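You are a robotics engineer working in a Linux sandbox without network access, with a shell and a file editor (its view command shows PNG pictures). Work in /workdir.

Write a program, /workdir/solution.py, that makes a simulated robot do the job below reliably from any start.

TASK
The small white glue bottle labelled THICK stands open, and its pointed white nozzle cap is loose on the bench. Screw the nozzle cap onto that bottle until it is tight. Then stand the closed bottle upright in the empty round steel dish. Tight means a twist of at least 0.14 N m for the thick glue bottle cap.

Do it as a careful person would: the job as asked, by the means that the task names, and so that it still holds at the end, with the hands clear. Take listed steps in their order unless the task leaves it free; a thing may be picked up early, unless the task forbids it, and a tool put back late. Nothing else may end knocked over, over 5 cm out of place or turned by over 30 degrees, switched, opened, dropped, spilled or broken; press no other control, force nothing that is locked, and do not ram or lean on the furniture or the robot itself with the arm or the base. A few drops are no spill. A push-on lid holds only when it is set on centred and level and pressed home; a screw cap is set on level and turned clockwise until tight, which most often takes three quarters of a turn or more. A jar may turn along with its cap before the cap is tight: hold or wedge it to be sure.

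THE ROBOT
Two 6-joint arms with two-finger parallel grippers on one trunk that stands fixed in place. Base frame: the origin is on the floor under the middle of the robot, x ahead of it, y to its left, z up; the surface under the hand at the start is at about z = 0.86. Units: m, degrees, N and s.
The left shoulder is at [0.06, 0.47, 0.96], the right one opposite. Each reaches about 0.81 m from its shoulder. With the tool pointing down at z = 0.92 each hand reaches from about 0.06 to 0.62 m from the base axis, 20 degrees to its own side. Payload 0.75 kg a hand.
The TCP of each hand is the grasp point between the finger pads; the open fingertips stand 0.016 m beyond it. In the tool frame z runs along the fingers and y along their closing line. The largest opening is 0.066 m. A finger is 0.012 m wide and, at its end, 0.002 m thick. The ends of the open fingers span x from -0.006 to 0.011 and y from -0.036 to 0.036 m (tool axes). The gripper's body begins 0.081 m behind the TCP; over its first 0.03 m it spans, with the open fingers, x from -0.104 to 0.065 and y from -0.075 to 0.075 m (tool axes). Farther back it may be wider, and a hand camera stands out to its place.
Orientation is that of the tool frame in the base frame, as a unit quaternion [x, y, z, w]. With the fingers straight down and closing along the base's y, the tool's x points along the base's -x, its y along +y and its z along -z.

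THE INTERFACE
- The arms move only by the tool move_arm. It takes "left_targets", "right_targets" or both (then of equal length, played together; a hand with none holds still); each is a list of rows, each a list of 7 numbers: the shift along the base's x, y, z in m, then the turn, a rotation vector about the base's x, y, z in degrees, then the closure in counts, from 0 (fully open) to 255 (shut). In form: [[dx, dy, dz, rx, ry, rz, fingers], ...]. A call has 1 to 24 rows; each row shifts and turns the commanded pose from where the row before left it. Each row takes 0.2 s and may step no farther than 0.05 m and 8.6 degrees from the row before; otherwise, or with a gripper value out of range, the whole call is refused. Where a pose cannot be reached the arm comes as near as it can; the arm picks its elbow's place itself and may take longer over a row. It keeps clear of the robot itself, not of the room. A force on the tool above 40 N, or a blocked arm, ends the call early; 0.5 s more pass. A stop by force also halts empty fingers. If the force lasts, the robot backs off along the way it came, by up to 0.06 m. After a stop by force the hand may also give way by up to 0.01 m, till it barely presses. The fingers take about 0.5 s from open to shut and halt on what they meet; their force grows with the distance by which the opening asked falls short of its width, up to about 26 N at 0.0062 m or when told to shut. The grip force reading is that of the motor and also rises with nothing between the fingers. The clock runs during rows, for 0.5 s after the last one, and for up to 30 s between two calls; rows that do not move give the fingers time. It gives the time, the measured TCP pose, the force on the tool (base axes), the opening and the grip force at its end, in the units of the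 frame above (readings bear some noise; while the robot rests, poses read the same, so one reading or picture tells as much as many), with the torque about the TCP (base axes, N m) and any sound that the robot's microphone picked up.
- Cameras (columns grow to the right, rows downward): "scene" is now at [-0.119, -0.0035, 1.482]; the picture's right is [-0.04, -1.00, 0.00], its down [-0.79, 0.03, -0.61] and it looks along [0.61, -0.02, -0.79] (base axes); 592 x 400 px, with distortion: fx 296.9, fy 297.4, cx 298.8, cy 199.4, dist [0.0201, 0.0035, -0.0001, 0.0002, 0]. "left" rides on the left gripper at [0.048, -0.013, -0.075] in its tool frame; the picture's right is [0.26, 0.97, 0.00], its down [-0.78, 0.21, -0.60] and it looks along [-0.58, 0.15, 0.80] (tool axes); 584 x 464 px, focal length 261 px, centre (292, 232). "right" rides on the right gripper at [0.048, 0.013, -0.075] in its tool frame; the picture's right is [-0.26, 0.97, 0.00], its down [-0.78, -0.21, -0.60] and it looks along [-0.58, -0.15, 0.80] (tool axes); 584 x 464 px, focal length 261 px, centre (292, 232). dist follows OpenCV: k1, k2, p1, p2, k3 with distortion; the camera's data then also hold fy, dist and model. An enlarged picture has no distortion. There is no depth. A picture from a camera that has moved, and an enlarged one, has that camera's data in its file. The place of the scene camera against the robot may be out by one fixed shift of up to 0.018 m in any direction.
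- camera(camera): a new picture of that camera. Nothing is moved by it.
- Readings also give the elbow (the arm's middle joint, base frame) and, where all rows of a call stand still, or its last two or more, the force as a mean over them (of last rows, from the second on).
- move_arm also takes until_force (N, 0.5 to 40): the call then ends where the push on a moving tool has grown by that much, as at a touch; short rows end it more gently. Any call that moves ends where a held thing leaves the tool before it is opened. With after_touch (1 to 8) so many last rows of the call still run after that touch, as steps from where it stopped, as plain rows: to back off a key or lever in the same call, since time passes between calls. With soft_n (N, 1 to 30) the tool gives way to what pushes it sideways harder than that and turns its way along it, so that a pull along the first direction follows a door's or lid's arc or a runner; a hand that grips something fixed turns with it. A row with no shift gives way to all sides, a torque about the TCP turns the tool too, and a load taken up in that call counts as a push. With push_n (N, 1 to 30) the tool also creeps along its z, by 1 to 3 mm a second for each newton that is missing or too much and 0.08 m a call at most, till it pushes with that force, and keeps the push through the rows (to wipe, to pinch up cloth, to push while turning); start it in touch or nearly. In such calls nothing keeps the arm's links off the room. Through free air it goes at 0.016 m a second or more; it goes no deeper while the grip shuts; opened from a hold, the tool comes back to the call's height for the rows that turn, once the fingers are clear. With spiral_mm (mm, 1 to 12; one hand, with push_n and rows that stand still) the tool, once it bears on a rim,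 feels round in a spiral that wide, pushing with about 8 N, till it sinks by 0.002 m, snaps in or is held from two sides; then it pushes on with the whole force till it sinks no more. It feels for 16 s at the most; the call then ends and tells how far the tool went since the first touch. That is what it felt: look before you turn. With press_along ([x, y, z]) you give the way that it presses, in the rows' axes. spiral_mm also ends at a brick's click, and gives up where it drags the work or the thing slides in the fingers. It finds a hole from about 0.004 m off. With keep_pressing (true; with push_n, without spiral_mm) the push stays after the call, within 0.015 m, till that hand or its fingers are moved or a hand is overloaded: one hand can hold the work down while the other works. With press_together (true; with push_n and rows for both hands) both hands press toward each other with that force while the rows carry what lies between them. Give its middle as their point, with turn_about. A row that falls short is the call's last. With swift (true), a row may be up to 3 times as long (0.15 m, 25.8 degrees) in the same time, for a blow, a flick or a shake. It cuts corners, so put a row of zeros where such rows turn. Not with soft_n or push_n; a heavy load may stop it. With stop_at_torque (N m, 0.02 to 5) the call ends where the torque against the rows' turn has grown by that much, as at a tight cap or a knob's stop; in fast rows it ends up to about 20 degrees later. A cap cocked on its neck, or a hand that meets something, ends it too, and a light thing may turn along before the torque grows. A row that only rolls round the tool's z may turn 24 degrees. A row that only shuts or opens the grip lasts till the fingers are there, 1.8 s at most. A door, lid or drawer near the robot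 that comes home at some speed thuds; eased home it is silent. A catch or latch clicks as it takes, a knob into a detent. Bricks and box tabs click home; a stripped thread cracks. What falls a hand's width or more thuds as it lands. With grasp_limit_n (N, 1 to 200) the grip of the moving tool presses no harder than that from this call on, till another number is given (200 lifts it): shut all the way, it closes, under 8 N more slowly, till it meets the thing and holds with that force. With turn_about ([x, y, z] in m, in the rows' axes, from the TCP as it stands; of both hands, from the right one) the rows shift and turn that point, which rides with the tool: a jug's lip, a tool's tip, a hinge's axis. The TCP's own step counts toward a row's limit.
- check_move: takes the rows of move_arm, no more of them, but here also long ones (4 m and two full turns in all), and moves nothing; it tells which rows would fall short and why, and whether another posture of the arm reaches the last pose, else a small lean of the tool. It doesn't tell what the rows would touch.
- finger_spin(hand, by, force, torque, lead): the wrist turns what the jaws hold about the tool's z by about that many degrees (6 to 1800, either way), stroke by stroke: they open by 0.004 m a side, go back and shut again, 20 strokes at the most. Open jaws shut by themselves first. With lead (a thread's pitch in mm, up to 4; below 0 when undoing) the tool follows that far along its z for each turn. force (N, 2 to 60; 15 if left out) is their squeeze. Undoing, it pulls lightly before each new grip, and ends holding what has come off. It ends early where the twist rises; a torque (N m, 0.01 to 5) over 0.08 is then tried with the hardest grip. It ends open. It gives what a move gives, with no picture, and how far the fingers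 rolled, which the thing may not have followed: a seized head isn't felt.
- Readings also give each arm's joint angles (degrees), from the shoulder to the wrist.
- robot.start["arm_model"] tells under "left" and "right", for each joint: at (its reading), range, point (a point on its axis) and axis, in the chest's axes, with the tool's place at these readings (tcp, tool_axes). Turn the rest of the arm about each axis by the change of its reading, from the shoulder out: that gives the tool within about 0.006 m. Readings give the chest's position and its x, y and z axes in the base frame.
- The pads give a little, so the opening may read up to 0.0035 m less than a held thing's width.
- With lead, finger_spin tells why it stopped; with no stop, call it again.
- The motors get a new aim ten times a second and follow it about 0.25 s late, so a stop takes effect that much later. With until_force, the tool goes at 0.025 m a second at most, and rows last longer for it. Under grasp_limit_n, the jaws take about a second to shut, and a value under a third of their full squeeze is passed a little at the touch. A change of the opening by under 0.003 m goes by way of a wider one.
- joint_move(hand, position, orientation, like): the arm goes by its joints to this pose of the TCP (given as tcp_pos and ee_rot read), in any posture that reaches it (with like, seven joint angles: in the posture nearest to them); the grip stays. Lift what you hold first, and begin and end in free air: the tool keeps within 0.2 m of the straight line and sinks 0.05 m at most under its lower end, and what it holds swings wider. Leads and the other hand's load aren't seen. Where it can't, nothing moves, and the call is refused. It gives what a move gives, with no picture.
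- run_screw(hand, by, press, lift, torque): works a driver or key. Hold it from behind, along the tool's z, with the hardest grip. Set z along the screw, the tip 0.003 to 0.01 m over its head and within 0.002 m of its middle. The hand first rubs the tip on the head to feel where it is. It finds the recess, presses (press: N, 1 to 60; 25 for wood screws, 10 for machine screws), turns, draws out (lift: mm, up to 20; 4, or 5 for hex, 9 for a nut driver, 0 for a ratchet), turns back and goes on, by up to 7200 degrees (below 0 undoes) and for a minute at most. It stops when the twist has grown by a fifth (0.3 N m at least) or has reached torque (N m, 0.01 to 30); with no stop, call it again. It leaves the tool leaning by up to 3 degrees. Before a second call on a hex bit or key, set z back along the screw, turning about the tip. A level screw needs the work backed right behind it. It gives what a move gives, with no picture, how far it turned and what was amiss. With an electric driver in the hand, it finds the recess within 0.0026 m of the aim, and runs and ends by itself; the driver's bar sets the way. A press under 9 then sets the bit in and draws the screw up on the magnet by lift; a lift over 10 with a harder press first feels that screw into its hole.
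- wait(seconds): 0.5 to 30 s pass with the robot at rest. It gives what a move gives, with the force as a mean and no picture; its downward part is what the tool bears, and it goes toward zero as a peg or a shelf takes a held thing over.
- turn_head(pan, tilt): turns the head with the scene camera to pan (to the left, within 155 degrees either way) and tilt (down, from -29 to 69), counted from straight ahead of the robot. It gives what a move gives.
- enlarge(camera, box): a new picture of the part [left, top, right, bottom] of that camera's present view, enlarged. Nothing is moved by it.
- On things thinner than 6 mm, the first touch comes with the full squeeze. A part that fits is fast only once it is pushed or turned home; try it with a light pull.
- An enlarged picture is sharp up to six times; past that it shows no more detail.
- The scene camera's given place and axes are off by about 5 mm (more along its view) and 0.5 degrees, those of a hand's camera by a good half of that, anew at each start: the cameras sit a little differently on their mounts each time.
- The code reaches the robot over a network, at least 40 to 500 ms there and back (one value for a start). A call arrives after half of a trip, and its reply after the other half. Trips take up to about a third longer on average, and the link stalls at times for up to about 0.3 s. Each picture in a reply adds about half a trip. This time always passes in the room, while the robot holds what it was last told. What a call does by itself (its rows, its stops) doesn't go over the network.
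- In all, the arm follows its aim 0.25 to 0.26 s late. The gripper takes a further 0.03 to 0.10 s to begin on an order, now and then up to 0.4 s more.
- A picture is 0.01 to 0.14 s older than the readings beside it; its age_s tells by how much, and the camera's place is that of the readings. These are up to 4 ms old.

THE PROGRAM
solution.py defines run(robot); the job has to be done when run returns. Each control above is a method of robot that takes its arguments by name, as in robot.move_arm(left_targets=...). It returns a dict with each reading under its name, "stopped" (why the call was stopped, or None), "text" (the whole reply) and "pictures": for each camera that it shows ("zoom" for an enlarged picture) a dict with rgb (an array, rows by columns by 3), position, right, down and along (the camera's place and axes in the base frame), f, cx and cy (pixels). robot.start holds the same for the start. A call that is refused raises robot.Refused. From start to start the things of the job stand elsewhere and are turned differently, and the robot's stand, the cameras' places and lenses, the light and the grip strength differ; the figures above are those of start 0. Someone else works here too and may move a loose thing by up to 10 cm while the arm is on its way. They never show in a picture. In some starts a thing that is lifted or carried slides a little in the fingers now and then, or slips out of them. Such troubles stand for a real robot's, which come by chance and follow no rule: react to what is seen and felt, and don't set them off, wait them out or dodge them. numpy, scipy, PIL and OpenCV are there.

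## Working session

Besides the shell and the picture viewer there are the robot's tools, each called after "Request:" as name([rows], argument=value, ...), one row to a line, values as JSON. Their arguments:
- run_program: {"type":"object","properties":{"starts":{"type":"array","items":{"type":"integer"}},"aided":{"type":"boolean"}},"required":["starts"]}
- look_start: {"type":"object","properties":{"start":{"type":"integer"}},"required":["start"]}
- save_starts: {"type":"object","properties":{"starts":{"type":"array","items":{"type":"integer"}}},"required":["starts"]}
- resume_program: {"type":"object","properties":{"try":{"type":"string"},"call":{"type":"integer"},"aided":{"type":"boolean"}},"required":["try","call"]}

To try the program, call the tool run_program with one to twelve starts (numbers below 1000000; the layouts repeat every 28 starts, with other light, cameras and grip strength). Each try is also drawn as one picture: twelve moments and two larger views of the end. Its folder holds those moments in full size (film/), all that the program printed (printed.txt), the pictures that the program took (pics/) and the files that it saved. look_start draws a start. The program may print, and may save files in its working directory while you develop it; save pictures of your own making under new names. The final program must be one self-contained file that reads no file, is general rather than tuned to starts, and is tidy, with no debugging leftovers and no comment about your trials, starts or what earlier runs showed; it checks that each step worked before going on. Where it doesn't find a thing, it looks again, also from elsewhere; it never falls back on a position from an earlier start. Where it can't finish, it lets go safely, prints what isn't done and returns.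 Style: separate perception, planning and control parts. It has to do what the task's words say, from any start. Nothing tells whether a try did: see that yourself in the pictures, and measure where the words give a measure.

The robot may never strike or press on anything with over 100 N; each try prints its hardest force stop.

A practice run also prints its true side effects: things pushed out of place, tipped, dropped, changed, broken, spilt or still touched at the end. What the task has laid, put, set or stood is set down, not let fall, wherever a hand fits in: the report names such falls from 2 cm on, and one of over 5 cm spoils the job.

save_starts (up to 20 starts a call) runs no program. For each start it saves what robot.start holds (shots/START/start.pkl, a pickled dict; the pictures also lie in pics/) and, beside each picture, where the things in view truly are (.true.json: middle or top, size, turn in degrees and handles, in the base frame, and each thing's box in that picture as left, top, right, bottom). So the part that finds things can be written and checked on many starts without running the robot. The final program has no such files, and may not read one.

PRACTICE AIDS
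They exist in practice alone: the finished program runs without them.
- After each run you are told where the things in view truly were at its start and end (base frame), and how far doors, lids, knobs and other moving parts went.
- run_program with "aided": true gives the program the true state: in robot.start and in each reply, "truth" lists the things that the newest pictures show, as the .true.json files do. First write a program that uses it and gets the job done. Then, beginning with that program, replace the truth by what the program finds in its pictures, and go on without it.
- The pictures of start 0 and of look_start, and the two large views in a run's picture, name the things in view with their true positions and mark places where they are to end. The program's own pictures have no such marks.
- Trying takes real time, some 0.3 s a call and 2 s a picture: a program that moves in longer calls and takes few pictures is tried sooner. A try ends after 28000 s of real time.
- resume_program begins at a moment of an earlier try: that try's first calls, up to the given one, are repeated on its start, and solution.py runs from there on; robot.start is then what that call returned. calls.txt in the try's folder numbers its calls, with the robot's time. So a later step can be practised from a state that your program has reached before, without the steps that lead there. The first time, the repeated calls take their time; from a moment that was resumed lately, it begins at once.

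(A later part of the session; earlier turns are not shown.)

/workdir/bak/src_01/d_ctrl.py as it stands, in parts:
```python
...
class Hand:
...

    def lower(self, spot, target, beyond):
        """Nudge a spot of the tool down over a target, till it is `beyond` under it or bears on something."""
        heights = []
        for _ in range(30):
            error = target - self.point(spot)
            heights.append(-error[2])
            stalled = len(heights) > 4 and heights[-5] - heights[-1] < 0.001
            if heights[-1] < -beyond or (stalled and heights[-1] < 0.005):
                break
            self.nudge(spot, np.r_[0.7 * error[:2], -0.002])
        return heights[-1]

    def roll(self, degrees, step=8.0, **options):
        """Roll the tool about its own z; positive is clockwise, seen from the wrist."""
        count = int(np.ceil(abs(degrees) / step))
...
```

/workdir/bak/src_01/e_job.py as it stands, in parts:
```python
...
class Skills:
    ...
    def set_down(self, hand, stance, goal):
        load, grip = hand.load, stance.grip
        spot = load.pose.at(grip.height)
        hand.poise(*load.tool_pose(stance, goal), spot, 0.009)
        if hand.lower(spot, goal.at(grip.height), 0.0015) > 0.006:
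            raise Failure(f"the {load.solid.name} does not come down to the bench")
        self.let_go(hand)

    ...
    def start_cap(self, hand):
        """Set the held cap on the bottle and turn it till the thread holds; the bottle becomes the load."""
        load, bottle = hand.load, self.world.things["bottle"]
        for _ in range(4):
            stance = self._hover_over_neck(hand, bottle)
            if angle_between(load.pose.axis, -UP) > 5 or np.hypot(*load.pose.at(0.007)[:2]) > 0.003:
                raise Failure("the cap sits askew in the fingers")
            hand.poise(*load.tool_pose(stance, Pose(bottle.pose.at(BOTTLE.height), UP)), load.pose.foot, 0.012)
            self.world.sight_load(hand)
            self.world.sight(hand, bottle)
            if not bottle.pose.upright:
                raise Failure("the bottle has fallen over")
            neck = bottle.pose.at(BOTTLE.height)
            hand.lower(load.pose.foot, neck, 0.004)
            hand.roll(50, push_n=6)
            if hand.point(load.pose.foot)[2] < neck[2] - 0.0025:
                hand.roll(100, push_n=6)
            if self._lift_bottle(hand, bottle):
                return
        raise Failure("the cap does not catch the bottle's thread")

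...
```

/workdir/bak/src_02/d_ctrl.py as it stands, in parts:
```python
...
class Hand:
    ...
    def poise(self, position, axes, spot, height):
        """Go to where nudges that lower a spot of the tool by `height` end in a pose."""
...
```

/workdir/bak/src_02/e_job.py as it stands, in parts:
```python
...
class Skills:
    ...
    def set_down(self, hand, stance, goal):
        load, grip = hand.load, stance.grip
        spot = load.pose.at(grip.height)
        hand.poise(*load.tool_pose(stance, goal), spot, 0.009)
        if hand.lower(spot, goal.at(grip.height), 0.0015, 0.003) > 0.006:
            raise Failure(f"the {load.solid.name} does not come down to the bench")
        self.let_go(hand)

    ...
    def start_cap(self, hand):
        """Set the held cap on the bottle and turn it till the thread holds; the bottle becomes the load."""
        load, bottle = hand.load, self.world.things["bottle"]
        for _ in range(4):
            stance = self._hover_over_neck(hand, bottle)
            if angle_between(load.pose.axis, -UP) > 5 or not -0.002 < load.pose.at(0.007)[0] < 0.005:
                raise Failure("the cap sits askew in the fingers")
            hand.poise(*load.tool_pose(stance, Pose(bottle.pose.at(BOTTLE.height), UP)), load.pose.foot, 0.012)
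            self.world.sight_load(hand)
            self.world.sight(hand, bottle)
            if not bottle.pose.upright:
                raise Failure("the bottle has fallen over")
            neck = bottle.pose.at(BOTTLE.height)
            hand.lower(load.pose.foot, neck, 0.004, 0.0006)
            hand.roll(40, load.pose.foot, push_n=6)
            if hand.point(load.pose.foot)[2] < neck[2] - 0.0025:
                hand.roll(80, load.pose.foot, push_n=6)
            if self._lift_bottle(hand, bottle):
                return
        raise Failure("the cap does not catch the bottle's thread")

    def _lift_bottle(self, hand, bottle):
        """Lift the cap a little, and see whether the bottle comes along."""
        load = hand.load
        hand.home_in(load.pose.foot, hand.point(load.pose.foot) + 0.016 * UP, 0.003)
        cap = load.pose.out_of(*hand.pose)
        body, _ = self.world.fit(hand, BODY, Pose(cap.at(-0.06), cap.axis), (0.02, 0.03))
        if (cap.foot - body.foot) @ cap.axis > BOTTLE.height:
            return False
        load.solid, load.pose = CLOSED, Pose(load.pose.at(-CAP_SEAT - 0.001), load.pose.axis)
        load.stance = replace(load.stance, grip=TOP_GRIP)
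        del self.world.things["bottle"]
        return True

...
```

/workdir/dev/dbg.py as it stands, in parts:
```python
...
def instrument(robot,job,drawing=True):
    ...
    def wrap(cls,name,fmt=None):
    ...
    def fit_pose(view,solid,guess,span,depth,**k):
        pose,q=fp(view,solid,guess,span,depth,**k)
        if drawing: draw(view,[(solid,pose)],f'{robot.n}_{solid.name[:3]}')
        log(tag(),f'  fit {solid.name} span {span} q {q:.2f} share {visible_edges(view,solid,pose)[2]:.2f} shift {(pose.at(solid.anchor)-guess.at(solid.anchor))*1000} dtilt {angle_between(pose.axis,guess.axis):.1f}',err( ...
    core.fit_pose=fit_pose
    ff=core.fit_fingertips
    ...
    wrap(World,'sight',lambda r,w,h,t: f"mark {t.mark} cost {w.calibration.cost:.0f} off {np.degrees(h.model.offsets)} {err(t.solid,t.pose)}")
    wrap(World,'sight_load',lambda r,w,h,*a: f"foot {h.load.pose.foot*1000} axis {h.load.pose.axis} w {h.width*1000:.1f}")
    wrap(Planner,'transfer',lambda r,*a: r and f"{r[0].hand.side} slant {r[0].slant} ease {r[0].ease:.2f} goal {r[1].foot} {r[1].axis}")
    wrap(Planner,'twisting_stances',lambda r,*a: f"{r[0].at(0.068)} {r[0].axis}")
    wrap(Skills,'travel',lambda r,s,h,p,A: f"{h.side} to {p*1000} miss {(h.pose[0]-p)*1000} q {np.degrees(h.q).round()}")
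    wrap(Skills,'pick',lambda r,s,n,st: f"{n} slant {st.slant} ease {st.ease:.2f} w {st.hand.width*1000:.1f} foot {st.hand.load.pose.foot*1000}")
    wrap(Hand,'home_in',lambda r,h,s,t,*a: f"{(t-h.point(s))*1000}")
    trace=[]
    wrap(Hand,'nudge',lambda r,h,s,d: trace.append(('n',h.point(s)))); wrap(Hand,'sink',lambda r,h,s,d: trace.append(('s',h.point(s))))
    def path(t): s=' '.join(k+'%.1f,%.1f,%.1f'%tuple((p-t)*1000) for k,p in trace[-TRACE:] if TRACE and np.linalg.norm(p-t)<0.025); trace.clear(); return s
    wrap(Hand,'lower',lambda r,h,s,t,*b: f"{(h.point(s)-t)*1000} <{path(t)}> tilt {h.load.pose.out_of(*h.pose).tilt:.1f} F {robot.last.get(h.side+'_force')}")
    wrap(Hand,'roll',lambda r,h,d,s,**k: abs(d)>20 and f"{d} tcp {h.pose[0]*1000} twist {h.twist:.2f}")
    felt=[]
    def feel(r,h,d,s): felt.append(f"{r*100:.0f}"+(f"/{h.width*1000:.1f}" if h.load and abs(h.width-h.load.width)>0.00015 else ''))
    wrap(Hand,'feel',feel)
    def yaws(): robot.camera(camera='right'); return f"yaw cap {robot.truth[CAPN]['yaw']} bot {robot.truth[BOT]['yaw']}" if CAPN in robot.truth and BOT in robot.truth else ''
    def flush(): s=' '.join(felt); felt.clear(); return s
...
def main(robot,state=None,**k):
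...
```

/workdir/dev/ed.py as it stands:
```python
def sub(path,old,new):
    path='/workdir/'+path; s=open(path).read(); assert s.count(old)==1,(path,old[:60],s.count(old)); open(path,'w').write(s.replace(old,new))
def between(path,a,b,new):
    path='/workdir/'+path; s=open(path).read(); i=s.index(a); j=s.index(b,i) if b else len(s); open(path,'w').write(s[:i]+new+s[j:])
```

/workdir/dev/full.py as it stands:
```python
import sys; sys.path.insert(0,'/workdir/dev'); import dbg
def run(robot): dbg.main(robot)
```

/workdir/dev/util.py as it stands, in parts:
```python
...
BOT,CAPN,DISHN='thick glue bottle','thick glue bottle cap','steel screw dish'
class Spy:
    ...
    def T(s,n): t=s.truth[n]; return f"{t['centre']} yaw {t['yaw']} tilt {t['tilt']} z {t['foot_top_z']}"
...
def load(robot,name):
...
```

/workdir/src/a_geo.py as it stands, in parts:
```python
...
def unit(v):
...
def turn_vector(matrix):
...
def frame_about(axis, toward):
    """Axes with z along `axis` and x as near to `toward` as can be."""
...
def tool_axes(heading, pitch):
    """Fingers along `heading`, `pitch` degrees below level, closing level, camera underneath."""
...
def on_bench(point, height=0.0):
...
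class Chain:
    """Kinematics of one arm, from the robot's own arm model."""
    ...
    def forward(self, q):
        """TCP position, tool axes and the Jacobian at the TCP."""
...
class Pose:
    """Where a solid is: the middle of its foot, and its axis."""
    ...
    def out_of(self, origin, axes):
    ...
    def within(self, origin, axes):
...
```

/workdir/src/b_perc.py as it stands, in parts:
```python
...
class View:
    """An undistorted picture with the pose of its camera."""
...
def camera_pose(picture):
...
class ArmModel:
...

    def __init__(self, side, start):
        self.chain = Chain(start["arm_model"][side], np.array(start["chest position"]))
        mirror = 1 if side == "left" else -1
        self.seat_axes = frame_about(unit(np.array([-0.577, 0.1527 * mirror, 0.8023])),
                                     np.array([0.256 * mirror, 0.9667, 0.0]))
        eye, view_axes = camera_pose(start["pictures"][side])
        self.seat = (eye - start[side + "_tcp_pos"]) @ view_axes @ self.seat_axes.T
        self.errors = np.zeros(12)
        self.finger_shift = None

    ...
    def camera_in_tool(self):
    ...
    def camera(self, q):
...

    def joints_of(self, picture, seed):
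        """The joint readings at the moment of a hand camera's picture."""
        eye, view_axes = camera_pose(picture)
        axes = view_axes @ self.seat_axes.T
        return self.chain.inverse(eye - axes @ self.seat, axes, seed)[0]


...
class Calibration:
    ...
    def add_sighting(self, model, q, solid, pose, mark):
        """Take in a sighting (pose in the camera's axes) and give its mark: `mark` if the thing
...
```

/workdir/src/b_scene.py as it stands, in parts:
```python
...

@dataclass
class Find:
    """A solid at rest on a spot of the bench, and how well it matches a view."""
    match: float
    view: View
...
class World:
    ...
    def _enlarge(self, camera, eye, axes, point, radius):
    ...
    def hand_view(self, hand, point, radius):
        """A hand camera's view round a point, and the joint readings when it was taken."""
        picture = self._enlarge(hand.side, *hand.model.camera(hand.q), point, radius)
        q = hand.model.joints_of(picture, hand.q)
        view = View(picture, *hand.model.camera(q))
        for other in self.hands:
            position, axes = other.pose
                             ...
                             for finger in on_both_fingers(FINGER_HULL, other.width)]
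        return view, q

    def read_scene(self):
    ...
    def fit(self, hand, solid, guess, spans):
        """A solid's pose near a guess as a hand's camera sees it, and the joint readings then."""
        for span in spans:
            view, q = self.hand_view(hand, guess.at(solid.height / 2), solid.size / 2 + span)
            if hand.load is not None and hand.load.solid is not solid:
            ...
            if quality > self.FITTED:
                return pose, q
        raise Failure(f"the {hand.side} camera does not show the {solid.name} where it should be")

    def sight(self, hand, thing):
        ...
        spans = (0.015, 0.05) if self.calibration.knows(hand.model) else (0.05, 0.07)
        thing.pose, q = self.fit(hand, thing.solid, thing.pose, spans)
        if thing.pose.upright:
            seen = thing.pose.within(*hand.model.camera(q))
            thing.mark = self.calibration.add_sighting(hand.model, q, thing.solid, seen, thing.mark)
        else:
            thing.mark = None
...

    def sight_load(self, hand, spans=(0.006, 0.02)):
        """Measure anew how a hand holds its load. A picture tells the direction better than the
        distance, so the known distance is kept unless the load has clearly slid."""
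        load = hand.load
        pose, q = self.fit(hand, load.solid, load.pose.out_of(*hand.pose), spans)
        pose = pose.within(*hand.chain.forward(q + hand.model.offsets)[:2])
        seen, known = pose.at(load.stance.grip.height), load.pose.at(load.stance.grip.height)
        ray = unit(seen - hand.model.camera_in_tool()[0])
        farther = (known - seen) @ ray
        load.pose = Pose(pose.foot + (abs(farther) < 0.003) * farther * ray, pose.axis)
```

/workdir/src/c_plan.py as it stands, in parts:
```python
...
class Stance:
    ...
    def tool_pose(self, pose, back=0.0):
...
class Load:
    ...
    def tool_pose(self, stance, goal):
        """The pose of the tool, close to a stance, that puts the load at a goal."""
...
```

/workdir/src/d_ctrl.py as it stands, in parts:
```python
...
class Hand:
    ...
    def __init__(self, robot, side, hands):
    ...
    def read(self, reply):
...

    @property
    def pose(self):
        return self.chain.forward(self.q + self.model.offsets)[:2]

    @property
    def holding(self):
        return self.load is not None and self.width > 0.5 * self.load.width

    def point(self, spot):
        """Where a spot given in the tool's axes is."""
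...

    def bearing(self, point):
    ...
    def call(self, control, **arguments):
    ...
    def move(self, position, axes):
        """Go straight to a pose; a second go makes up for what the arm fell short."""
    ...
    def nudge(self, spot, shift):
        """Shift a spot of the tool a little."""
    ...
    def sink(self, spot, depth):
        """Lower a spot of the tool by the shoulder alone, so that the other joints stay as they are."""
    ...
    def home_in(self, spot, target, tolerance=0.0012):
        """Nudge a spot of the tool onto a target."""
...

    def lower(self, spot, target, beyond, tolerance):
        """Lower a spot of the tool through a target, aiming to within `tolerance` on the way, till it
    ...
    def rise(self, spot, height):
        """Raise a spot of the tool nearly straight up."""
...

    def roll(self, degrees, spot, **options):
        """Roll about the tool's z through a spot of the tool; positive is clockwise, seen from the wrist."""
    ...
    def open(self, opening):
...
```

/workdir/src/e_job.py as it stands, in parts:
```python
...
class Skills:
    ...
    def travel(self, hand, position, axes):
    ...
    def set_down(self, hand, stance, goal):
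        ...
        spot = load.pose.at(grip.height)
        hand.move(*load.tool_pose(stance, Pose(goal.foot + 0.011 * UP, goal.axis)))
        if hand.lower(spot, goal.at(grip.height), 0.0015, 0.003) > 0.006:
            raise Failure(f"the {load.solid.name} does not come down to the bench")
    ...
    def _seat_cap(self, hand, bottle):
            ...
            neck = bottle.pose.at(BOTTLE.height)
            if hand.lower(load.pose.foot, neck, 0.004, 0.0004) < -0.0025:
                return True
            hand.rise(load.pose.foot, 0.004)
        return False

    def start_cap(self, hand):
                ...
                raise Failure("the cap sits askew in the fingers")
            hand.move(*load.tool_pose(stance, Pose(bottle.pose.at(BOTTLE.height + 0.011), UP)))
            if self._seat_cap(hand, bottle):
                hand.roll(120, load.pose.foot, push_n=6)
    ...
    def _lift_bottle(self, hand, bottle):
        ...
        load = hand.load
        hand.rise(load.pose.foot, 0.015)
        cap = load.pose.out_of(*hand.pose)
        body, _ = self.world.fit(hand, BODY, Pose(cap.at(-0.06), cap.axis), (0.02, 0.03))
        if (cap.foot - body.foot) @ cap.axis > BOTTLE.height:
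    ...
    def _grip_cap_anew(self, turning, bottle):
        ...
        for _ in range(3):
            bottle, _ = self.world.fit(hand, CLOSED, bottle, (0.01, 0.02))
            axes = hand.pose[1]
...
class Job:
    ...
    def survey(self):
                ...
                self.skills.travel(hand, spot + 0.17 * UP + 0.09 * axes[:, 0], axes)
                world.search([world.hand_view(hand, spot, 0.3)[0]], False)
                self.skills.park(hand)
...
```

```bash
cd /workdir; for s in 16 44 72; do echo == $s; grep -E "lower .*<|pick |FAIL" runs/030_start$s/log.txt | sed -E 's/<([^>]*)(.{210})>/<..\2>/' | cut -c1-330; grep -E "sight_load" runs/030_start$s/log.txt | tail -1; done; ls runs/030_start16/*.jpg | tail -12
```

```text
== 16
[23 t37.1] pick cap slant 90 ease 1.00 w 16.8 foot [ 1.14  0.25 17.62]
[52 t66.2] lower [0.79 1.08 0.54] <...4 s-0.1,-0.2,5.5 n-0.1,-0.2,5.3 n-0.2,-0.6,4.9 n0.4,-0.1,4.5 s1.4,1.2,4.1 n1.4,1.1,3.9 n-0.4,-1.3,2.6 n-0.6,-0.9,2.5 n0.2,-0.3,2.5 n0.2,-0.4,2.4 s1.1,1.0,2.3 s0.4,0.3,1.0 s0.7,0.8,0.8 s0.7,0.9,0.6 s0.8,1.1,0.5> tilt 0.4 F [-5.2, -6.9, 8.1]
[83 t95.4] lower [0.49 0.2  0.52] <..1,10.6 n0.8,1.6,10.1 n0.8,1.5,9.8 n0.8,1.5,9.7 n0.3,0.7,8.7 s-1.1,-1.2,6.2 n-0.6,-0.8,6.3 n0.9,1.0,6.3 n0.7,0.7,6.1 s0.8,0.7,5.9 n0.7,0.8,5.6 s0.8,0.3,4.5 s-0.3,-0.9,0.8 s0.1,-0.5,0.7 s0.2,-0.1,0.6 s0.5,0.2,0.5> tilt 0.7 F [-2.1, -3.2, 8.4]
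[111 t121.9] lower [-0.32 -0.49  0.8 ] <..0.0,-0.4,6.6 n-0.2,0.4,7.5 s-0.1,0.5,7.6 s-0.1,0.6,7.0 s-0.2,0.6,6.5 s0.2,1.1,4.7 n0.2,1.1,4.4 n-0.4,0.6,2.0 n-0.4,0.6,1.8 n-0.4,0.5,1.6 n-0.5,0.1,1.3 n-0.5,-0.0,1.2 s-0.4,-0.1,1.0 s-0.5,-0.6,0.9 s-0.3,-0.5,0.8> tilt 1.1 F [-7.6, -8.6, 3.9]
[141 t150.1] lower [-0.2  -0.49  0.69] <...7,-1.2,4.1 n-0.6,-0.6,3.6 n-0.6,-0.5,3.6 n0.7,1.0,3.8 n0.6,0.9,3.4 n0.5,0.8,3.3 n0.5,1.1,3.4 n-0.0,0.6,3.4 n-0.0,0.3,3.4 s-0.2,0.1,3.3 s-0.5,-0.1,2.3 s-1.2,-0.8,0.7 s-0.4,-0.0,0.8 s-0.6,-0.3,0.8 s-0.2,-0.5,0.7> tilt 1.1 F [-12.2, -15.2, 3.4]
[171 t178.1] lower [-0.45 -0.11  0.35] <..n1.1,1.5,4.6 n0.7,1.0,4.1 n0.7,0.8,3.8 n-0.3,-0.1,2.7 n-0.7,-0.9,2.7 n-0.8,-1.1,2.9 n-0.4,-1.1,3.0 n0.4,0.2,3.1 s1.2,1.1,2.6 n1.1,1.1,2.5 n0.9,1.0,1.9 s-0.8,-1.0,0.8 s-0.7,-0.9,0.7 s-0.3,-0.2,0.5 s-0.4,-0.1,0.3> tilt 0.9 F [-5.3, -7.4, 4.9]
[148 t] sight_load foot [ 0.29 -0.   17.1 ] axis [-0.   -0.01 -1.  ] w 16.5
== 44
[23 t38.2] pick cap slant 90 ease 1.00 w 16.6 foot [ 0.74  0.4  17.17]
[53 t70.8] lower [-0.3   0.11  0.23] <..6.6 s0.9,1.2,6.7 n0.4,0.7,5.7 s0.1,0.9,5.5 n0.1,0.9,5.5 n0.1,0.9,5.5 n0.1,0.8,5.4 s-0.3,0.6,5.2 n-0.3,0.6,5.1 n-0.3,0.6,5.1 s-0.4,0.5,4.4 s-0.4,0.5,2.3 s-1.3,-0.5,0.5 s-1.2,-0.5,0.4 s-0.6,-0.1,0.3 s-0.3,0.1,0.2> tilt 0.6 F [-3.5, -3.0, 9.1]
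[82 t100.5] lower [-0.04 -0.7   0.33] <.. n0.2,-0.7,4.7 n-0.4,1.1,4.7 n-0.2,1.3,3.7 n-0.2,1.2,3.4 n-0.5,0.4,3.3 n-0.3,0.1,3.3 n-0.3,-0.2,3.7 n0.3,0.4,3.5 s0.6,0.8,3.4 n0.4,0.6,2.9 n0.4,0.6,2.6 n-0.3,-0.1,0.9 s0.1,-0.4,0.8 s-0.4,-1.0,0.5 s-0.0,-0.7,0.3> tilt 0.5 F [-11.8, -13.7, 1.3]
[109 t128.1] lower [ 0.51  0.17 -4.91] <..0.7,0.1,12.1 n-0.0,1.0,14.1 s0.6,1.9,12.6 n0.5,1.7,12.2 s0.5,1.5,9.2 n-0.3,0.7,7.8 s-0.3,0.6,6.1 n-0.4,0.4,5.8 n-0.3,0.2,5.7 s-0.8,-0.6,1.2 n-0.5,-0.0,0.6 s-0.1,0.3,0.5 s1.2,1.5,-0.0 s1.2,1.4,-0.0 s0.5,0.2,-4.9> tilt 0.5 F [-7.2, -7.5, 1.4]
[88 t] sight_load foot [ 0.47 -0.24 16.93] axis [-0.01 -0.   -1.  ] w 16.5
== 72
[23 t36.9] pick cap slant 90 ease 1.00 w 16.6 foot [ 1.22 -0.28 17.89]
[52 t66.1] lower [-1.33 -0.59  0.56] <..s0.3,0.5,7.8 s0.9,1.2,7.3 n0.9,1.1,7.2 n0.9,1.1,7.1 n-1.3,-1.4,7.0 n-0.4,-1.0,6.6 n1.9,1.5,6.4 n1.9,1.5,6.2 n1.1,1.3,6.2 s-0.7,-0.3,5.3 s-0.5,-0.1,4.7 s-1.6,-1.1,0.8 s-1.5,-0.9,0.8 s-1.3,-0.7,0.6 s-1.3,-0.6,0.6> tilt 1.3 F [-4.9, -6.2, 6.0]
[76 t89.0] lower [0.09 0.33 0.36] <...6,8.3 n0.2,0.4,9.3 s1.5,0.6,9.3 n1.6,0.6,9.4 n1.7,0.8,9.4 n0.9,-0.0,9.1 s-0.2,-1.0,9.1 n0.8,0.6,9.1 s0.0,0.0,9.0 s1.1,0.8,9.0 s0.0,0.0,4.1 s0.1,-0.0,3.4 s-0.5,-0.4,0.9 s-0.5,-0.3,0.7 s-0.1,0.1,0.5 s0.1,0.3,0.4> tilt 0.7 F [-2.7, -3.7, 8.3]
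[99 t110.9] lower [0.34 1.45 0.16] <..12.6 s-0.1,0.4,13.0 s0.4,1.0,12.1 s-0.4,0.4,10.0 s-0.5,0.2,9.9 s-0.2,0.6,9.5 s-1.0,-0.3,3.9 n-0.9,-0.2,3.4 n0.4,0.8,2.9 n0.4,0.8,2.8 n0.0,0.3,3.1 s0.1,0.3,2.5 s0.0,1.0,0.6 s0.0,1.1,0.5 s0.0,1.1,0.4 s0.3,1.5,0.2> tilt 0.3 F [4.9, 6.1, 11.3]
[127 t137.9] lower [-0.42 -1.14  0.31] <..n-0.5,0.2,8.9 n-0.3,0.8,9.7 s0.1,1.4,9.6 n0.1,1.4,9.5 n0.1,1.3,9.4 s-0.1,1.5,8.2 n-0.1,1.4,8.1 n0.6,0.5,8.0 s0.4,-0.2,6.3 s0.1,-0.4,5.3 s-0.0,-0.6,4.9 s-1.1,-1.8,0.6 s-1.0,-1.7,0.6 s-0.4,-1.2,0.5 s-0.4,-1.1,0.3> tilt 1.2 F [-10.5, -11.7, 2.7]
[154 t163.6] lower [0.29 0.28 0.76] <..0.7,7.3 n1.2,0.3,6.7 n1.2,0.2,6.4 n1.1,0.2,6.2 n0.7,1.1,6.3 n0.6,1.1,6.1 n0.2,0.6,5.4 s-0.4,0.8,5.2 n-0.3,0.9,5.2 n-0.0,0.5,4.9 s-0.9,-0.4,3.7 n-1.1,-0.6,2.8 n-0.1,0.0,1.1 s0.3,0.4,0.7 s0.2,0.3,0.8 s0.3,0.3,0.8> tilt 0.7 F [-6.1, -6.2, 5.3]
[133 t] sight_load foot [ 0.46 -0.12 17.5 ] axis [-0.01 -0.   -1.  ] w 16.5
runs/030_start16/v04_25_cap.jpg
runs/030_start16/v05_27_bot.jpg
runs/030_start16/v06_29_cap.jpg
runs/030_start16/v07_30_bot.jpg
runs/030_start16/v08_59_cap.jpg
runs/030_start16/v09_60_bot.jpg
runs/030_start16/v10_89_cap.jpg
runs/030_start16/v11_90_bot.jpg
runs/030_start16/v12_117_cap.jpg
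runs/030_start16/v13_118_bot.jpg
runs/030_start16/v14_148_cap.jpg
runs/030_start16/v15_149_bot.jpg
```

```bash
cd /workdir && cat > solution.py <<'EOF'
import sys; sys.path.insert(0,'/workdir/dev')
from dbg import *
def run(robot):
    robot=Spy(robot); job=pickle.load(open('/workdir/runs/030_start16/state_9.pkl','rb'))
    job.world.robot=robot
    for h in job.hands: h.robot=robot
    R=job.right; L=job.left; R.closure=255; R.call('wait',seconds=0.5)
    p,A=R.pose; print(p,A[:,0]); tip=R.point(np.array([0,0,0.018]))
    v,q=job.world.hand_view(R,tip,0.012); cv2.imwrite('a.png',v.image[...,::-1])
    v,q=job.world.hand_view(R,tip,0.045); cv2.imwrite('b.png',v.image[...,::-1])
    for i,(h,pt) in enumerate(((-60,55),(-110,60))):
        axes=tool_axes(h,pt)@yaw(180); eye,va=L.model.camera_in_tool()
        along=axes@va[:,2]; axes=tool_axes(h,pt); along=axes@va[:,2]
        pos=tip-0.15*along-axes@eye; print(pos,along)
        job.skills.travel(L,pos,axes)
        v,q=job.world.hand_view(L,tip,0.04); 
        b,qq=fit_pose(v,BODY,Pose(on_bench(tip),UP),0.04,0.03); print(qq)
        v,q=job.world.hand_view(L,b.at(0.057),0.015); cv2.imwrite(f'c{i}.png',v.image[...,::-1])
    print(robot.T(CAPN),robot.T(BOT))
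EOF
```

```text
(no output)
```

Request:
resume_program(try="030_start16", call=83, aided=true)

```text
start 16: the program ran to its end; ended at 107 s after 10 calls; force stops 0; side effects: thick glue/cap is still touched; picture: runs/031_start16/film.png
truly, at the start (base frame, m): thick glue bottle middle [0.401, -0.075, 0.889], turned -176.0 degrees; screw dish top [0.315, 0.068, 0.862], turned -175.0 degrees; steel screw dish middle [0.315, 0.068, 0.869], turned -175.0 degrees; thick glue bottle cap middle [0.35, -0.13, 0.881], turned -90.0 degrees; green battery middle [0.51, -0.135, 0.887], turned -90.0 degrees; black spare pickup middle [0.54, -0.21, 0.873], turned -90.0 degrees; bass thumbwheel middle [0.661, 0.112, 0.971], turned to 0.0 degrees (shut 0.0, open 360.0); soldering iron middle [0.641, -0.335, 0.904], turned 0.0 degrees; pickup selector switch middle [0.6, 0.316, 0.967], turned to -0.0 degrees (shut -22.0, open 22.0); soldering iron stand middle [0.63, -0.335, 0.889], turned -90.0 degrees
truly, at the end (base frame, m): thick glue bottle middle [0.403, -0.074, 0.889], turned -176.0 degrees; screw dish top [0.315, 0.068, 0.862], turned -175.0 degrees; thick glue bottle cap middle [0.401, -0.077, 0.939], turned 5.0 degrees; steel screw dish middle [0.315, 0.068, 0.869], turned -175.0 degrees; black spare pickup middle [0.54, -0.21, 0.873], turned -90.0 degrees; bass thumbwheel middle [0.661, 0.112, 0.971], turned to 0.0 degrees (shut 0.0, open 360.0); tailpiece middle [0.7, -0.01, 0.966], turned to -0.0 degrees (shut 0.0, open 110.0); red test probe middle [0.671, -0.236, 0.868], turned 180.0 degrees; black test probe middle [0.665, -0.258, 0.868], turned 180.0 degrees; soldering iron middle [0.641, -0.335, 0.904], turned 0.0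 degrees; soldering iron stand middle [0.63, -0.335, 0.889], turned -90.0 degrees; treble thumbwheel middle [0.739, 0.115, 0.971], turned to 0.0 degrees (shut 0.0, open 360.0); pickup selector switch middle [0.6, 0.316, 0.967], turned to -0.0 degrees (shut -22.0, open 22.0); gold guitar middle [0.7, 0.399, 0.926], turned -90.0 degrees; braided pickup lead middle [0.737, 0.19, 0.894]; neck volume knob middle [0.797, 0.082, 0.972], turned to 0.0 degrees (shut 0.0, open 300.0)
truly, parts that move: bass thumbwheel turns from 0 (shut) to 360 (open) degrees: 0 at the start, 0 to 0 on the way, 0 at the end; pickup selector switch turns from -22 (shut) to 22 (open) degrees: -0 at the start, -0 to -0 on the way, -0 at the end; tailpiece turns from 0 (shut) to 110 (open) degrees: -0 at the start, -0 to -0 on the way, -0 at the end; treble thumbwheel turns from 0 (shut) to 360 (open) degrees: 0 at the start, 0 to 0 on the way, 0 at the end; neck volume knob turns from 0 (shut) to 300 (open) degrees: 0 at the start, 0 to 0 on the way, 0 at the end
[ 0.4  -0.07  0.94] [ 0.78 -0.62  0.08]
[ WARN:0@154.640] global loadsave.cpp:1063 imwrite_ Unsupported depth image for selected encoder is fallbacked to CV_8U.
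[ 0.37 -0.02  0.94] [ 0.6  -0.73 -0.33]
0.0
[ 0.41 -0.01  0.94] [-0.16 -0.9  -0.41]
0.7985348105430603
[0.401, -0.077, 0.939] yaw 5.0 tilt 1 z [0.917, 0.961] [0.403, -0.074, 0.889] yaw -176.0 tilt 1 z [0.86, 0.918]
```

```bash
cd /workdir && python3 dev/mont.py /tmp/m.png 2 1 runs/031_start16/{a,b,c0,c1}.png
```

```text
(no output)
```

View /tmp/m.png

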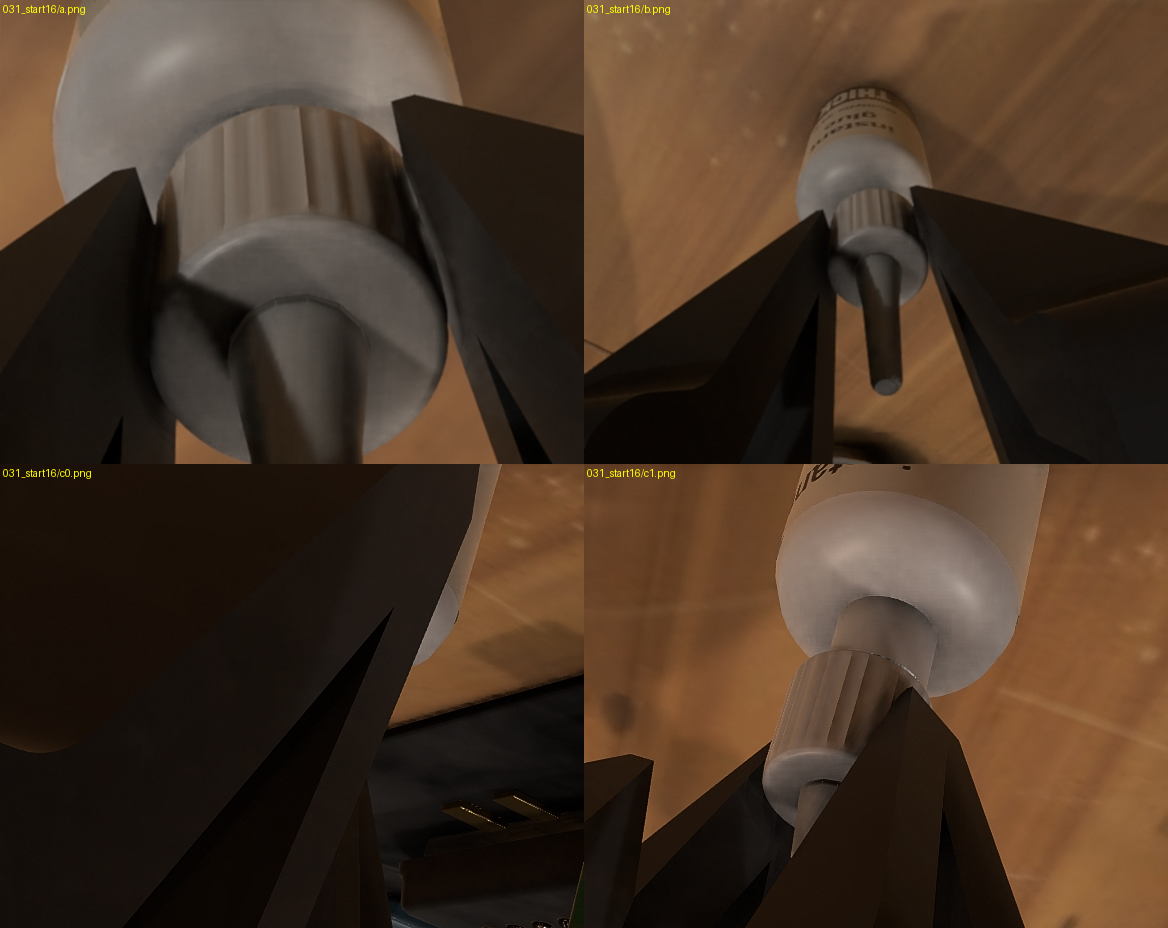

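```bash
cd /workdir && grep -E "fit|sight " runs/030_start16/log.txt | cut -c1-150 | sed -n 7,30p; python3 dev/mont.py /tmp/m.png 2 0.7 runs/030_start16/v08_59_cap.jpg runs/030_start16/v09_60_bot.jpg runs/030_start16/v10_89_cap.jpg runs/030_start16/v11_90_bot.jpg
```

```text
[25 t]   fit cap span 0.006 q 0.85 share 0.82 shift [-1.38 -0.54 -0.49] dtilt 1.5 err [-6.94 -0.64 -0.48] truetilt 4
[27 t]   fit bottle span 0.015 q 0.91 share 0.79 shift [-1.79 -1.78  0.17] dtilt 0.4 err [-6.98 -0.24 -0.03] truetilt 0
[27 t] sight mark 3 cost 14 off [-1.61 -0.03  0.3   4.21  2.4  -0.04] err [-6.94  0.48 -0.32] truetilt 0
[29 t]   fit cap span 0.006 q 0.81 share 0.82 shift [-0.81 -1.65 -1.07] dtilt 0.4 err [-6.35  0.54 -1.16] truetilt 1
[30 t]   fit bottle span 0.015 q 0.84 share 0.70 shift [ 0.38 -0.11 -0.01] dtilt 0.1 err [-6.57  0.38 -0.34] truetilt 0
[30 t] sight mark 3 cost 15 off [-1.6  -0.03  0.36  4.18  2.33 -0.21] err [-6.7   0.42 -0.52] truetilt 0
[59 t]   fit cap span 0.006 q 0.83 share 0.82 shift [-0.55 -1.58 -1.05] dtilt 0.1 err [-6.15  0.64 -0.67] truetilt 2
[60 t]   fit bottle span 0.015 q 0.92 share 0.67 shift [ 0.1  -0.31 -0.11] dtilt 0.1 err [-6.6   0.13 -0.63] truetilt 0
[60 t] sight mark 3 cost 16 off [-1.58 -0.02  0.32  4.16  2.36 -0.13] err [-6.69  0.4  -0.46] truetilt 0
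[89 t]   fit cap span 0.006 q 0.79 share 0.82 shift [-0.92 -1.25 -1.19] dtilt 0.9 err [-6.69  0.56 -0.97] truetilt 1
[90 t]   fit bottle span 0.015 q 0.91 share 0.55 shift [0.64 0.11 0.18] dtilt 0.1 err [-7.04  0.5  -0.28] truetilt 0
[90 t] sight mark 3 cost 19 off [-1.6  -0.03  0.4   4.17  2.28 -0.31] err [-7.47  0.29 -0.8 ] truetilt 0
[117 t]   fit cap span 0.006 q 0.81 share 0.81 shift [-0.84 -1.79 -1.27] dtilt 0.1 err [-6.62  0.92 -1.71] truetilt 1
[118 t]   fit bottle span 0.015 q 0.90 share 0.59 shift [ 0.55 -0.34 -0.05] dtilt 0.1 err [-6.91 -0.06 -0.84] truetilt 0
[118 t] sight mark 3 cost 22 off [-1.6  -0.02  0.42  4.17  2.26 -0.53] err [-7.38  0.26 -0.89] truetilt 0
[148 t]   fit cap span 0.006 q 0.85 share 0.82 shift [-0.79 -1.58 -0.81] dtilt 0.4 err [-6.74  0.26 -0.98] truetilt 2
[149 t]   fit bottle span 0.015 q 0.87 share 0.69 shift [ 0.87 -0.44 -0.05] dtilt 0.0 err [-6.51 -0.18 -0.94] truetilt 0
[149 t] sight mark 3 cost 31 off [-1.6  -0.02  0.44  4.17  2.24 -0.71] err [-7.25  0.17 -0.97] truetilt 0
```

View /tmp/m.png

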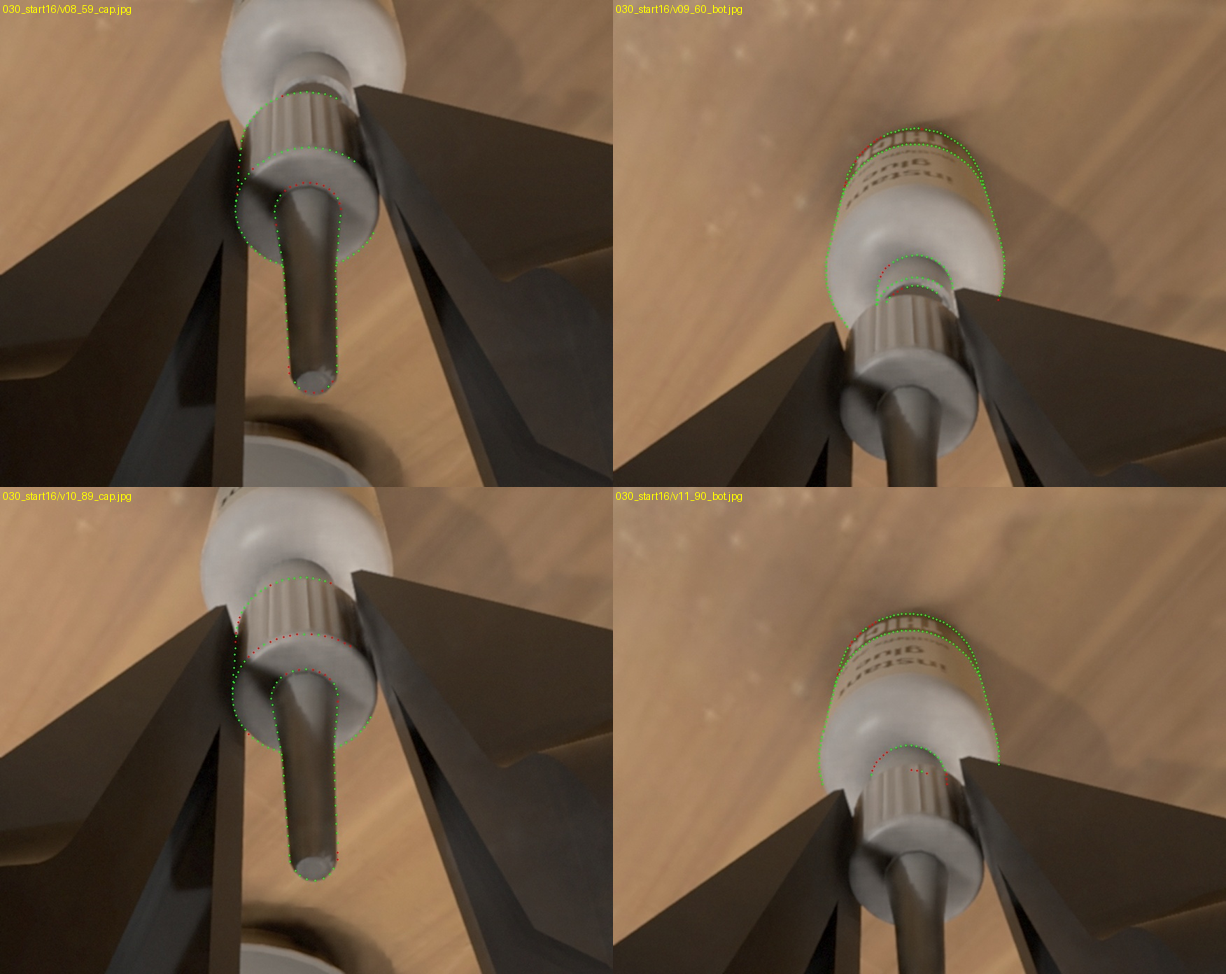

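```bash
cd /workdir && cat > solution.py <<'EOF'
import sys; sys.path.insert(0,'/workdir/dev')
from dbg import *
def run(robot):
    robot=Spy(robot); job=Job(robot); R=job.right; m=R.model
    def show(tag,r,pic):
        eye,va=camera_pose(pic); A=Rotation.from_quat(r['right_ee_rot']).as_matrix(); p=np.array(r['right_tcp_pos'])
        P,B,_=R.chain.forward(R.q); q=m.joints_of(pic,R.q); P2,B2,_=R.chain.forward(q)
        print(tag,'seat',(eye-p)@A*1000,'rot',np.degrees(turn_vector(A.T@va@m.seat_axes.T)),'ik',(P-p)*1000,'pic-read',(P2-P)*1000,'dq',np.degrees(q-R.q),'q-angles',np.degrees(R.q)-np.array(r['right_joint angles'])[R.chain.index])
    print(m.seat*1000,robot.start['pictures']['right']['position'],robot.start['right_tcp_pos'],robot.start['right_ee_rot'])
    show('start',robot.start,robot.start['pictures']['right'])
    def look(tag):
        r=robot.last
        show(tag+' cam',r,robot.camera(camera='right')['pictures']['right'])
        z=robot.enlarge(camera='right',box=[200,200,400,360])['pictures']['zoom']; show(tag+' zoom',r,z)
    R.call('wait',seconds=0.5); look('w')
    R.move(np.array([0.35,-0.1,1.05]),tool_axes(130,90)); look('m')
    for i in range(4): R.sink(np.zeros(3),0.0025); look('s')
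    R.call('wait',seconds=0.5); look('w')
EOF
```

```text
(no output)
```

Request:
run_program(starts=[16], aided=true)

```text
start 16: the program ran to its end; ended at 15 s after 22 calls; force stops 0; side effects: none; picture: runs/032_start16/film.png
truly, at the start (base frame, m): thick glue bottle middle [0.401, -0.075, 0.889], turned -176.0 degrees; screw dish top [0.315, 0.068, 0.862], turned -175.0 degrees; steel screw dish middle [0.315, 0.068, 0.869], turned -175.0 degrees; thick glue bottle cap middle [0.35, -0.13, 0.881], turned -90.0 degrees; green battery middle [0.51, -0.135, 0.887], turned -90.0 degrees; black spare pickup middle [0.54, -0.21, 0.873], turned -90.0 degrees; bass thumbwheel middle [0.661, 0.112, 0.971], turned to 0.0 degrees (shut 0.0, open 360.0); soldering iron middle [0.641, -0.335, 0.904], turned 0.0 degrees; pickup selector switch middle [0.6, 0.316, 0.967], turned to -0.0 degrees (shut -22.0, open 22.0); soldering iron stand middle [0.63, -0.335, 0.889], turned -90.0 degrees
truly, at the end (base frame, m): thick glue bottle middle [0.401, -0.075, 0.889], turned -176.0 degrees; screw dish top [0.315, 0.068, 0.862], turned -175.0 degrees; thick glue bottle cap middle [0.35, -0.13, 0.881], turned -90.0 degrees; green battery middle [0.51, -0.135, 0.887], turned -90.0 degrees; steel screw dish middle [0.315, 0.068, 0.869], turned -175.0 degrees; black spare pickup middle [0.54, -0.21, 0.873], turned -90.0 degrees; tailpiece middle [0.7, -0.01, 0.966], turned to -0.0 degrees (shut 0.0, open 110.0); soldering iron middle [0.641, -0.335, 0.904], turned 0.0 degrees; bass thumbwheel middle [0.661, 0.112, 0.971], turned to 0.0 degrees (shut 0.0, open 360.0); red test probe middle [0.671, -0.236, 0.868], turned 180.0 degrees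; black test probe middle [0.665, -0.258, 0.868], turned 180.0 degrees; soldering iron stand middle [0.63, -0.335, 0.889], turned -90.0 degrees; pickup selector switch middle [0.6, 0.316, 0.967], turned to -0.0 degrees (shut -22.0, open 22.0)
truly, parts that move: bass thumbwheel turns from 0 (shut) to 360 (open) degrees: 0 at the start, 0 to 0 on the way, 0 at the end; pickup selector switch turns from -22 (shut) to 22 (open) degrees: -0 at the start, -0 to -0 on the way, -0 at the end; tailpiece turns from 0 (shut) to 110 (open) degrees: -0 at the start, -0 to -0 on the way, -0 at the end
w zoom seat [ 48.17  11.85 -74.59] rot [ 0.05 -0.13  0.07] ik [-0.  0.  0.] pic-read [-0.   0.1 -0. ] dq [ 0.08 -0.02  0.03 -0.14 -0.05  0.11] q-angles [-0.1  -0.02  0.03  0.17 -0.02 -0.12]
m cam seat [ 48.97  13.04 -74.61] rot [-0.05  0.06  0.03] ik [-0.  0.  0.] pic-read [-0.45 -1.73 -0.12] dq [-0.07 -0.36  0.59 -0.05 -0.17 -0.05] q-angles [-0.05 -0.1   0.13  0.01 -0.13 -0.12]
m zoom seat [ 48.89  12.97 -74.62] rot [-0.05  0.06  0.01] ik [-0.  0.  0.] pic-read [-0.46 -1.64 -0.12] dq [-0.06 -0.34  0.57 -0.05 -0.17 -0.06] q-angles [-0.05 -0.1   0.13  0.01 -0.13 -0.12]
s cam seat [ 48.94  13.24 -74.65] rot [ 0.01 -0.01  0.01] ik [ 0. -0.  0.] pic-read [-0.62 -1.72 -0.02] dq [-0.07 -0.45  0.72  0.   -0.28 -0.06] q-angles [ 0.02 -0.01  0.12 -0.05 -0.06 -0.01]
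s zoom seat [ 48.94  13.24 -74.55] rot [ 0.01 -0.01  0.01] ik [ 0. -0.  0.] pic-read [-0.62 -1.72 -0.11] dq [-0.07 -0.45  0.74  0.   -0.3  -0.06] q-angles [ 0.02 -0.01  0.12 -0.05 -0.06 -0.01]
s cam seat [ 49.03  13.5  -74.51] rot [ 0.09 -0.02 -0.06] ik [-0. -0. -0.] pic-read [-0.76 -1.91 -0.08] dq [-0.07 -0.57  0.93  0.   -0.45 -0.14] q-angles [ 0.02  0.05 -0.08 -0.04  0.12  0.03]
s zoom seat [ 49.03  13.5  -74.51] rot [ 0.09 -0.03 -0.06] ik [-0. -0. -0.] pic-read [-0.76 -1.91 -0.07] dq [-0.07 -0.58  0.93  0.   -0.45 -0.14] q-angles [ 0.02  0.05 -0.08 -0.04  0.12  0.03]
s cam seat [ 49.1   13.43 -74.62] rot [ 0.08 -0.02 -0.06] ik [-0. -0. -0.] pic-read [-0.66 -1.92  0.02] dq [-0.08 -0.55  0.88 -0.   -0.41 -0.15] q-angles [ 0.02  0.1  -0.13 -0.04  0.11  0.04]
s zoom seat [ 49.02  13.36 -74.52] rot [ 0.08 -0.02 -0.06] ik [-0. -0. -0.] pic-read [-0.66 -1.82 -0.08] dq [-0.07 -0.54  0.88 -0.   -0.42 -0.14] q-angles [ 0.02  0.1  -0.13 -0.04  0.11  0.04]
s cam seat [ 49.1   13.34 -74.53] rot [ 0.05 -0.02 -0.06] ik [ 0. -0.  0.] pic-read [-0.63 -1.9  -0.07] dq [-0.09 -0.52  0.84  0.01 -0.37 -0.15] q-angles [ 0.02 -0.03  0.01 -0.   -0.02  0.03]
s zoom seat [ 49.1   13.34 -74.53] rot [ 0.05 -0.02 -0.06] ik [ 0. -0.  0.] pic-read [-0.63 -1.9  -0.07] dq [-0.09 -0.52  0.84  0.01 -0.37 -0.15] q-angles [ 0.02 -0.03  0.01 -0.   -0.02  0.03]
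w cam seat [ 49.04  13.41 -74.52] rot [ 0.07 -0.03 -0.06] ik [-0. -0.  0.] pic-read [-0.71 -1.86 -0.05] dq [-0.08 -0.55  0.89  0.01 -0.42 -0.14] q-angles [ 0.01  0.02  0.   -0.    0.03  0.02]
w zoom seat [ 49.1   13.34 -74.53] rot [ 0.07 -0.03 -0.06] ik [-0. -0.  0.] pic-read [-0.61 -1.86 -0.05] dq [-0.09 -0.53  0.86  0.01 -0.41 -0.15] q-angles [ 0.01  0.02  0.   -0.    0.03  0.02]
```

```bash
cd /workdir && python3 - <<'EOF'
import sys; sys.path.insert(0,'dev')
from ed import *
old=open('bak/src_02/d_ctrl.py').read()
open('src/d_ctrl.py','w').write(old)
between('src/d_ctrl.py','    def lower(','    def roll(','''    def lower(self, spot, target, beyond):
        """Nudge a spot of the tool down through a target, till it is `beyond` under it or bears on
        something. Gives its last height over the target."""
        heights = []
        for _ in range(30):
            error = target - self.point(spot)
            heights.append(-error[2])
            stalled = len(heights) > 4 and heights[-5] - heights[-1] < 0.001
            if heights[-1] < -beyond or (stalled and heights[-1] < 0.005):
                break
            self.nudge(spot, np.r_[0.7 * error[:2], -np.clip(heights[-1] / 3, 0.0017, 0.003)])
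        return heights[-1]

''')
P='src/e_job.py'
sub(P,'''        hand.move(*load.tool_pose(stance, Pose(goal.foot + 0.011 * UP, goal.axis)))
''','''        hand.poise(*load.tool_pose(stance, goal), spot, 0.009)
''')
sub(P,'''            hand.move(*load.tool_pose(stance, Pose(bottle.pose.at(BOTTLE.height + 0.011), UP)))
''','''            hand.poise(*load.tool_pose(stance, Pose(bottle.pose.at(BOTTLE.height), UP)), load.pose.foot, 0.012)
''')
sub(P,'''            hand.rise(load.pose.foot, 0.004)
''','''            hand.home_in(load.pose.foot, neck + 0.008 * UP, 0.002)
''')
sub(P,'''        hand.rise(load.pose.foot, 0.015)
''','''        hand.home_in(load.pose.foot, hand.point(load.pose.foot) + 0.016 * UP, 0.003)
''')
sub(P,"0.0015, 0.003) >","0.0015) >")
sub(P,"neck, 0.004, 0.0004)","neck, 0.004)")
P='src/b_perc.py'
sub(P,'''    def __init__(self, side, start):
        self.chain = Chain(start["arm_model"][side], np.array(start["chest position"]))
        mirror = 1 if side == "left" else -1
        self.seat_axes = frame_about(unit(np.array([-0.577, 0.1527 * mirror, 0.8023])),
                                     np.array([0.256 * mirror, 0.9667, 0.0]))
        eye, view_axes = camera_pose(start["pictures"][side])
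        self.seat = (eye - start[side + "_tcp_pos"]) @ view_axes @ self.seat_axes.T
''','''    def __init__(self, side, start):
        self.chain = Chain(start["arm_model"][side], np.array(start["chest position"]))
        eye, view_axes = camera_pose(start["pictures"][side])
        axes = Rotation.from_quat(start[side + "_ee_rot"]).as_matrix()
        self.seat, self.seat_axes = (eye - start[side + "_tcp_pos"]) @ axes, axes.T @ view_axes
''')
between(P,'\n    def joints_of(','\n\n@dataclass\nclass Sighting','')
P='src/b_scene.py'
sub(P,'''        """A hand camera's view round a point, and the joint readings when it was taken."""
        picture = self._enlarge(hand.side, *hand.model.camera(hand.q), point, radius)
        q = hand.model.joints_of(picture, hand.q)
        view = View(picture, *hand.model.camera(q))
''','''        """A hand camera's view round a point."""
        view = View(self._enlarge(hand.side, *hand.camera, point, radius), *hand.camera)
''')
sub(P,"        return view, q\n","        return view\n")
sub(P,'''as a hand's camera sees it, and the joint readings then."""''','''as a hand's camera sees it."""''')
sub(P,"view, q = self.hand_view","view = self.hand_view")
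sub(P,"return pose, q\n","return pose\n")
sub(P,"thing.pose, q = self.fit","thing.pose = self.fit")
sub(P,'''            seen = thing.pose.within(*hand.model.camera(q))
            thing.mark = self.calibration.add_sighting(hand.model, q, thing.solid, seen, thing.mark)''','''            seen = thing.pose.within(*hand.camera)
            thing.mark = self.calibration.add_sighting(hand.model, hand.q, thing.solid, seen, thing.mark)''')
between(P,'    def sight_load(',None,'''    def sight_load(self, hand, spans=(0.006, 0.02)):
        """Measure anew how a hand holds its load. A picture tells the direction better than the
        distance, so the known distance still counts unless the load has clearly slid."""
        load = hand.load
        pose = self.fit(hand, load.solid, load.pose.out_of(*hand.pose), spans).within(*hand.pose)
        seen, known = pose.at(load.stance.grip.height), load.pose.at(load.stance.grip.height)
        ray = unit(seen - hand.model.camera_in_tool()[0])
        farther = (known - seen) @ ray
        load.pose = Pose(pose.foot + 0.7 * (abs(farther) < 0.003) * farther * ray, pose.axis)
''')
sub('src/d_ctrl.py','''    @property
    def holding(self):''','''    @property
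    def camera(self):
        return self.model.camera(self.q)

    @property
    def holding(self):''')
s=open('src/e_job.py').read().replace('body, _ = self','body = self').replace('bottle, _ = self','bottle = self').replace('spot, 0.3)[0]]','spot, 0.3)]'); open('src/e_job.py','w').write(s)
sub('dev/dbg.py',"; wrap(Hand,'sink',lambda r,h,s,d: trace.append(('s',h.point(s))))","")
EOF
python3 dev/build.py && cat > solution.py <<'EOF'
import sys; sys.path.insert(0,'/workdir/dev'); import dbg
dbg.TRACE=9
def run(robot): dbg.main(robot)
EOF
cp solution.py dev/full.py; python3 -m pyflakes dev/core.py 2>&1 | head; grep -n "PRIOR_SD =" src/b_perc.py
```

```text
python3.13: No module named pyflakes
197:    PRIOR_SD = np.r_[np.radians([1.5, 0.7, 0.7, 4, 1.5, 4]), [0.003] * 3, np.radians([0.3] * 3)]
```

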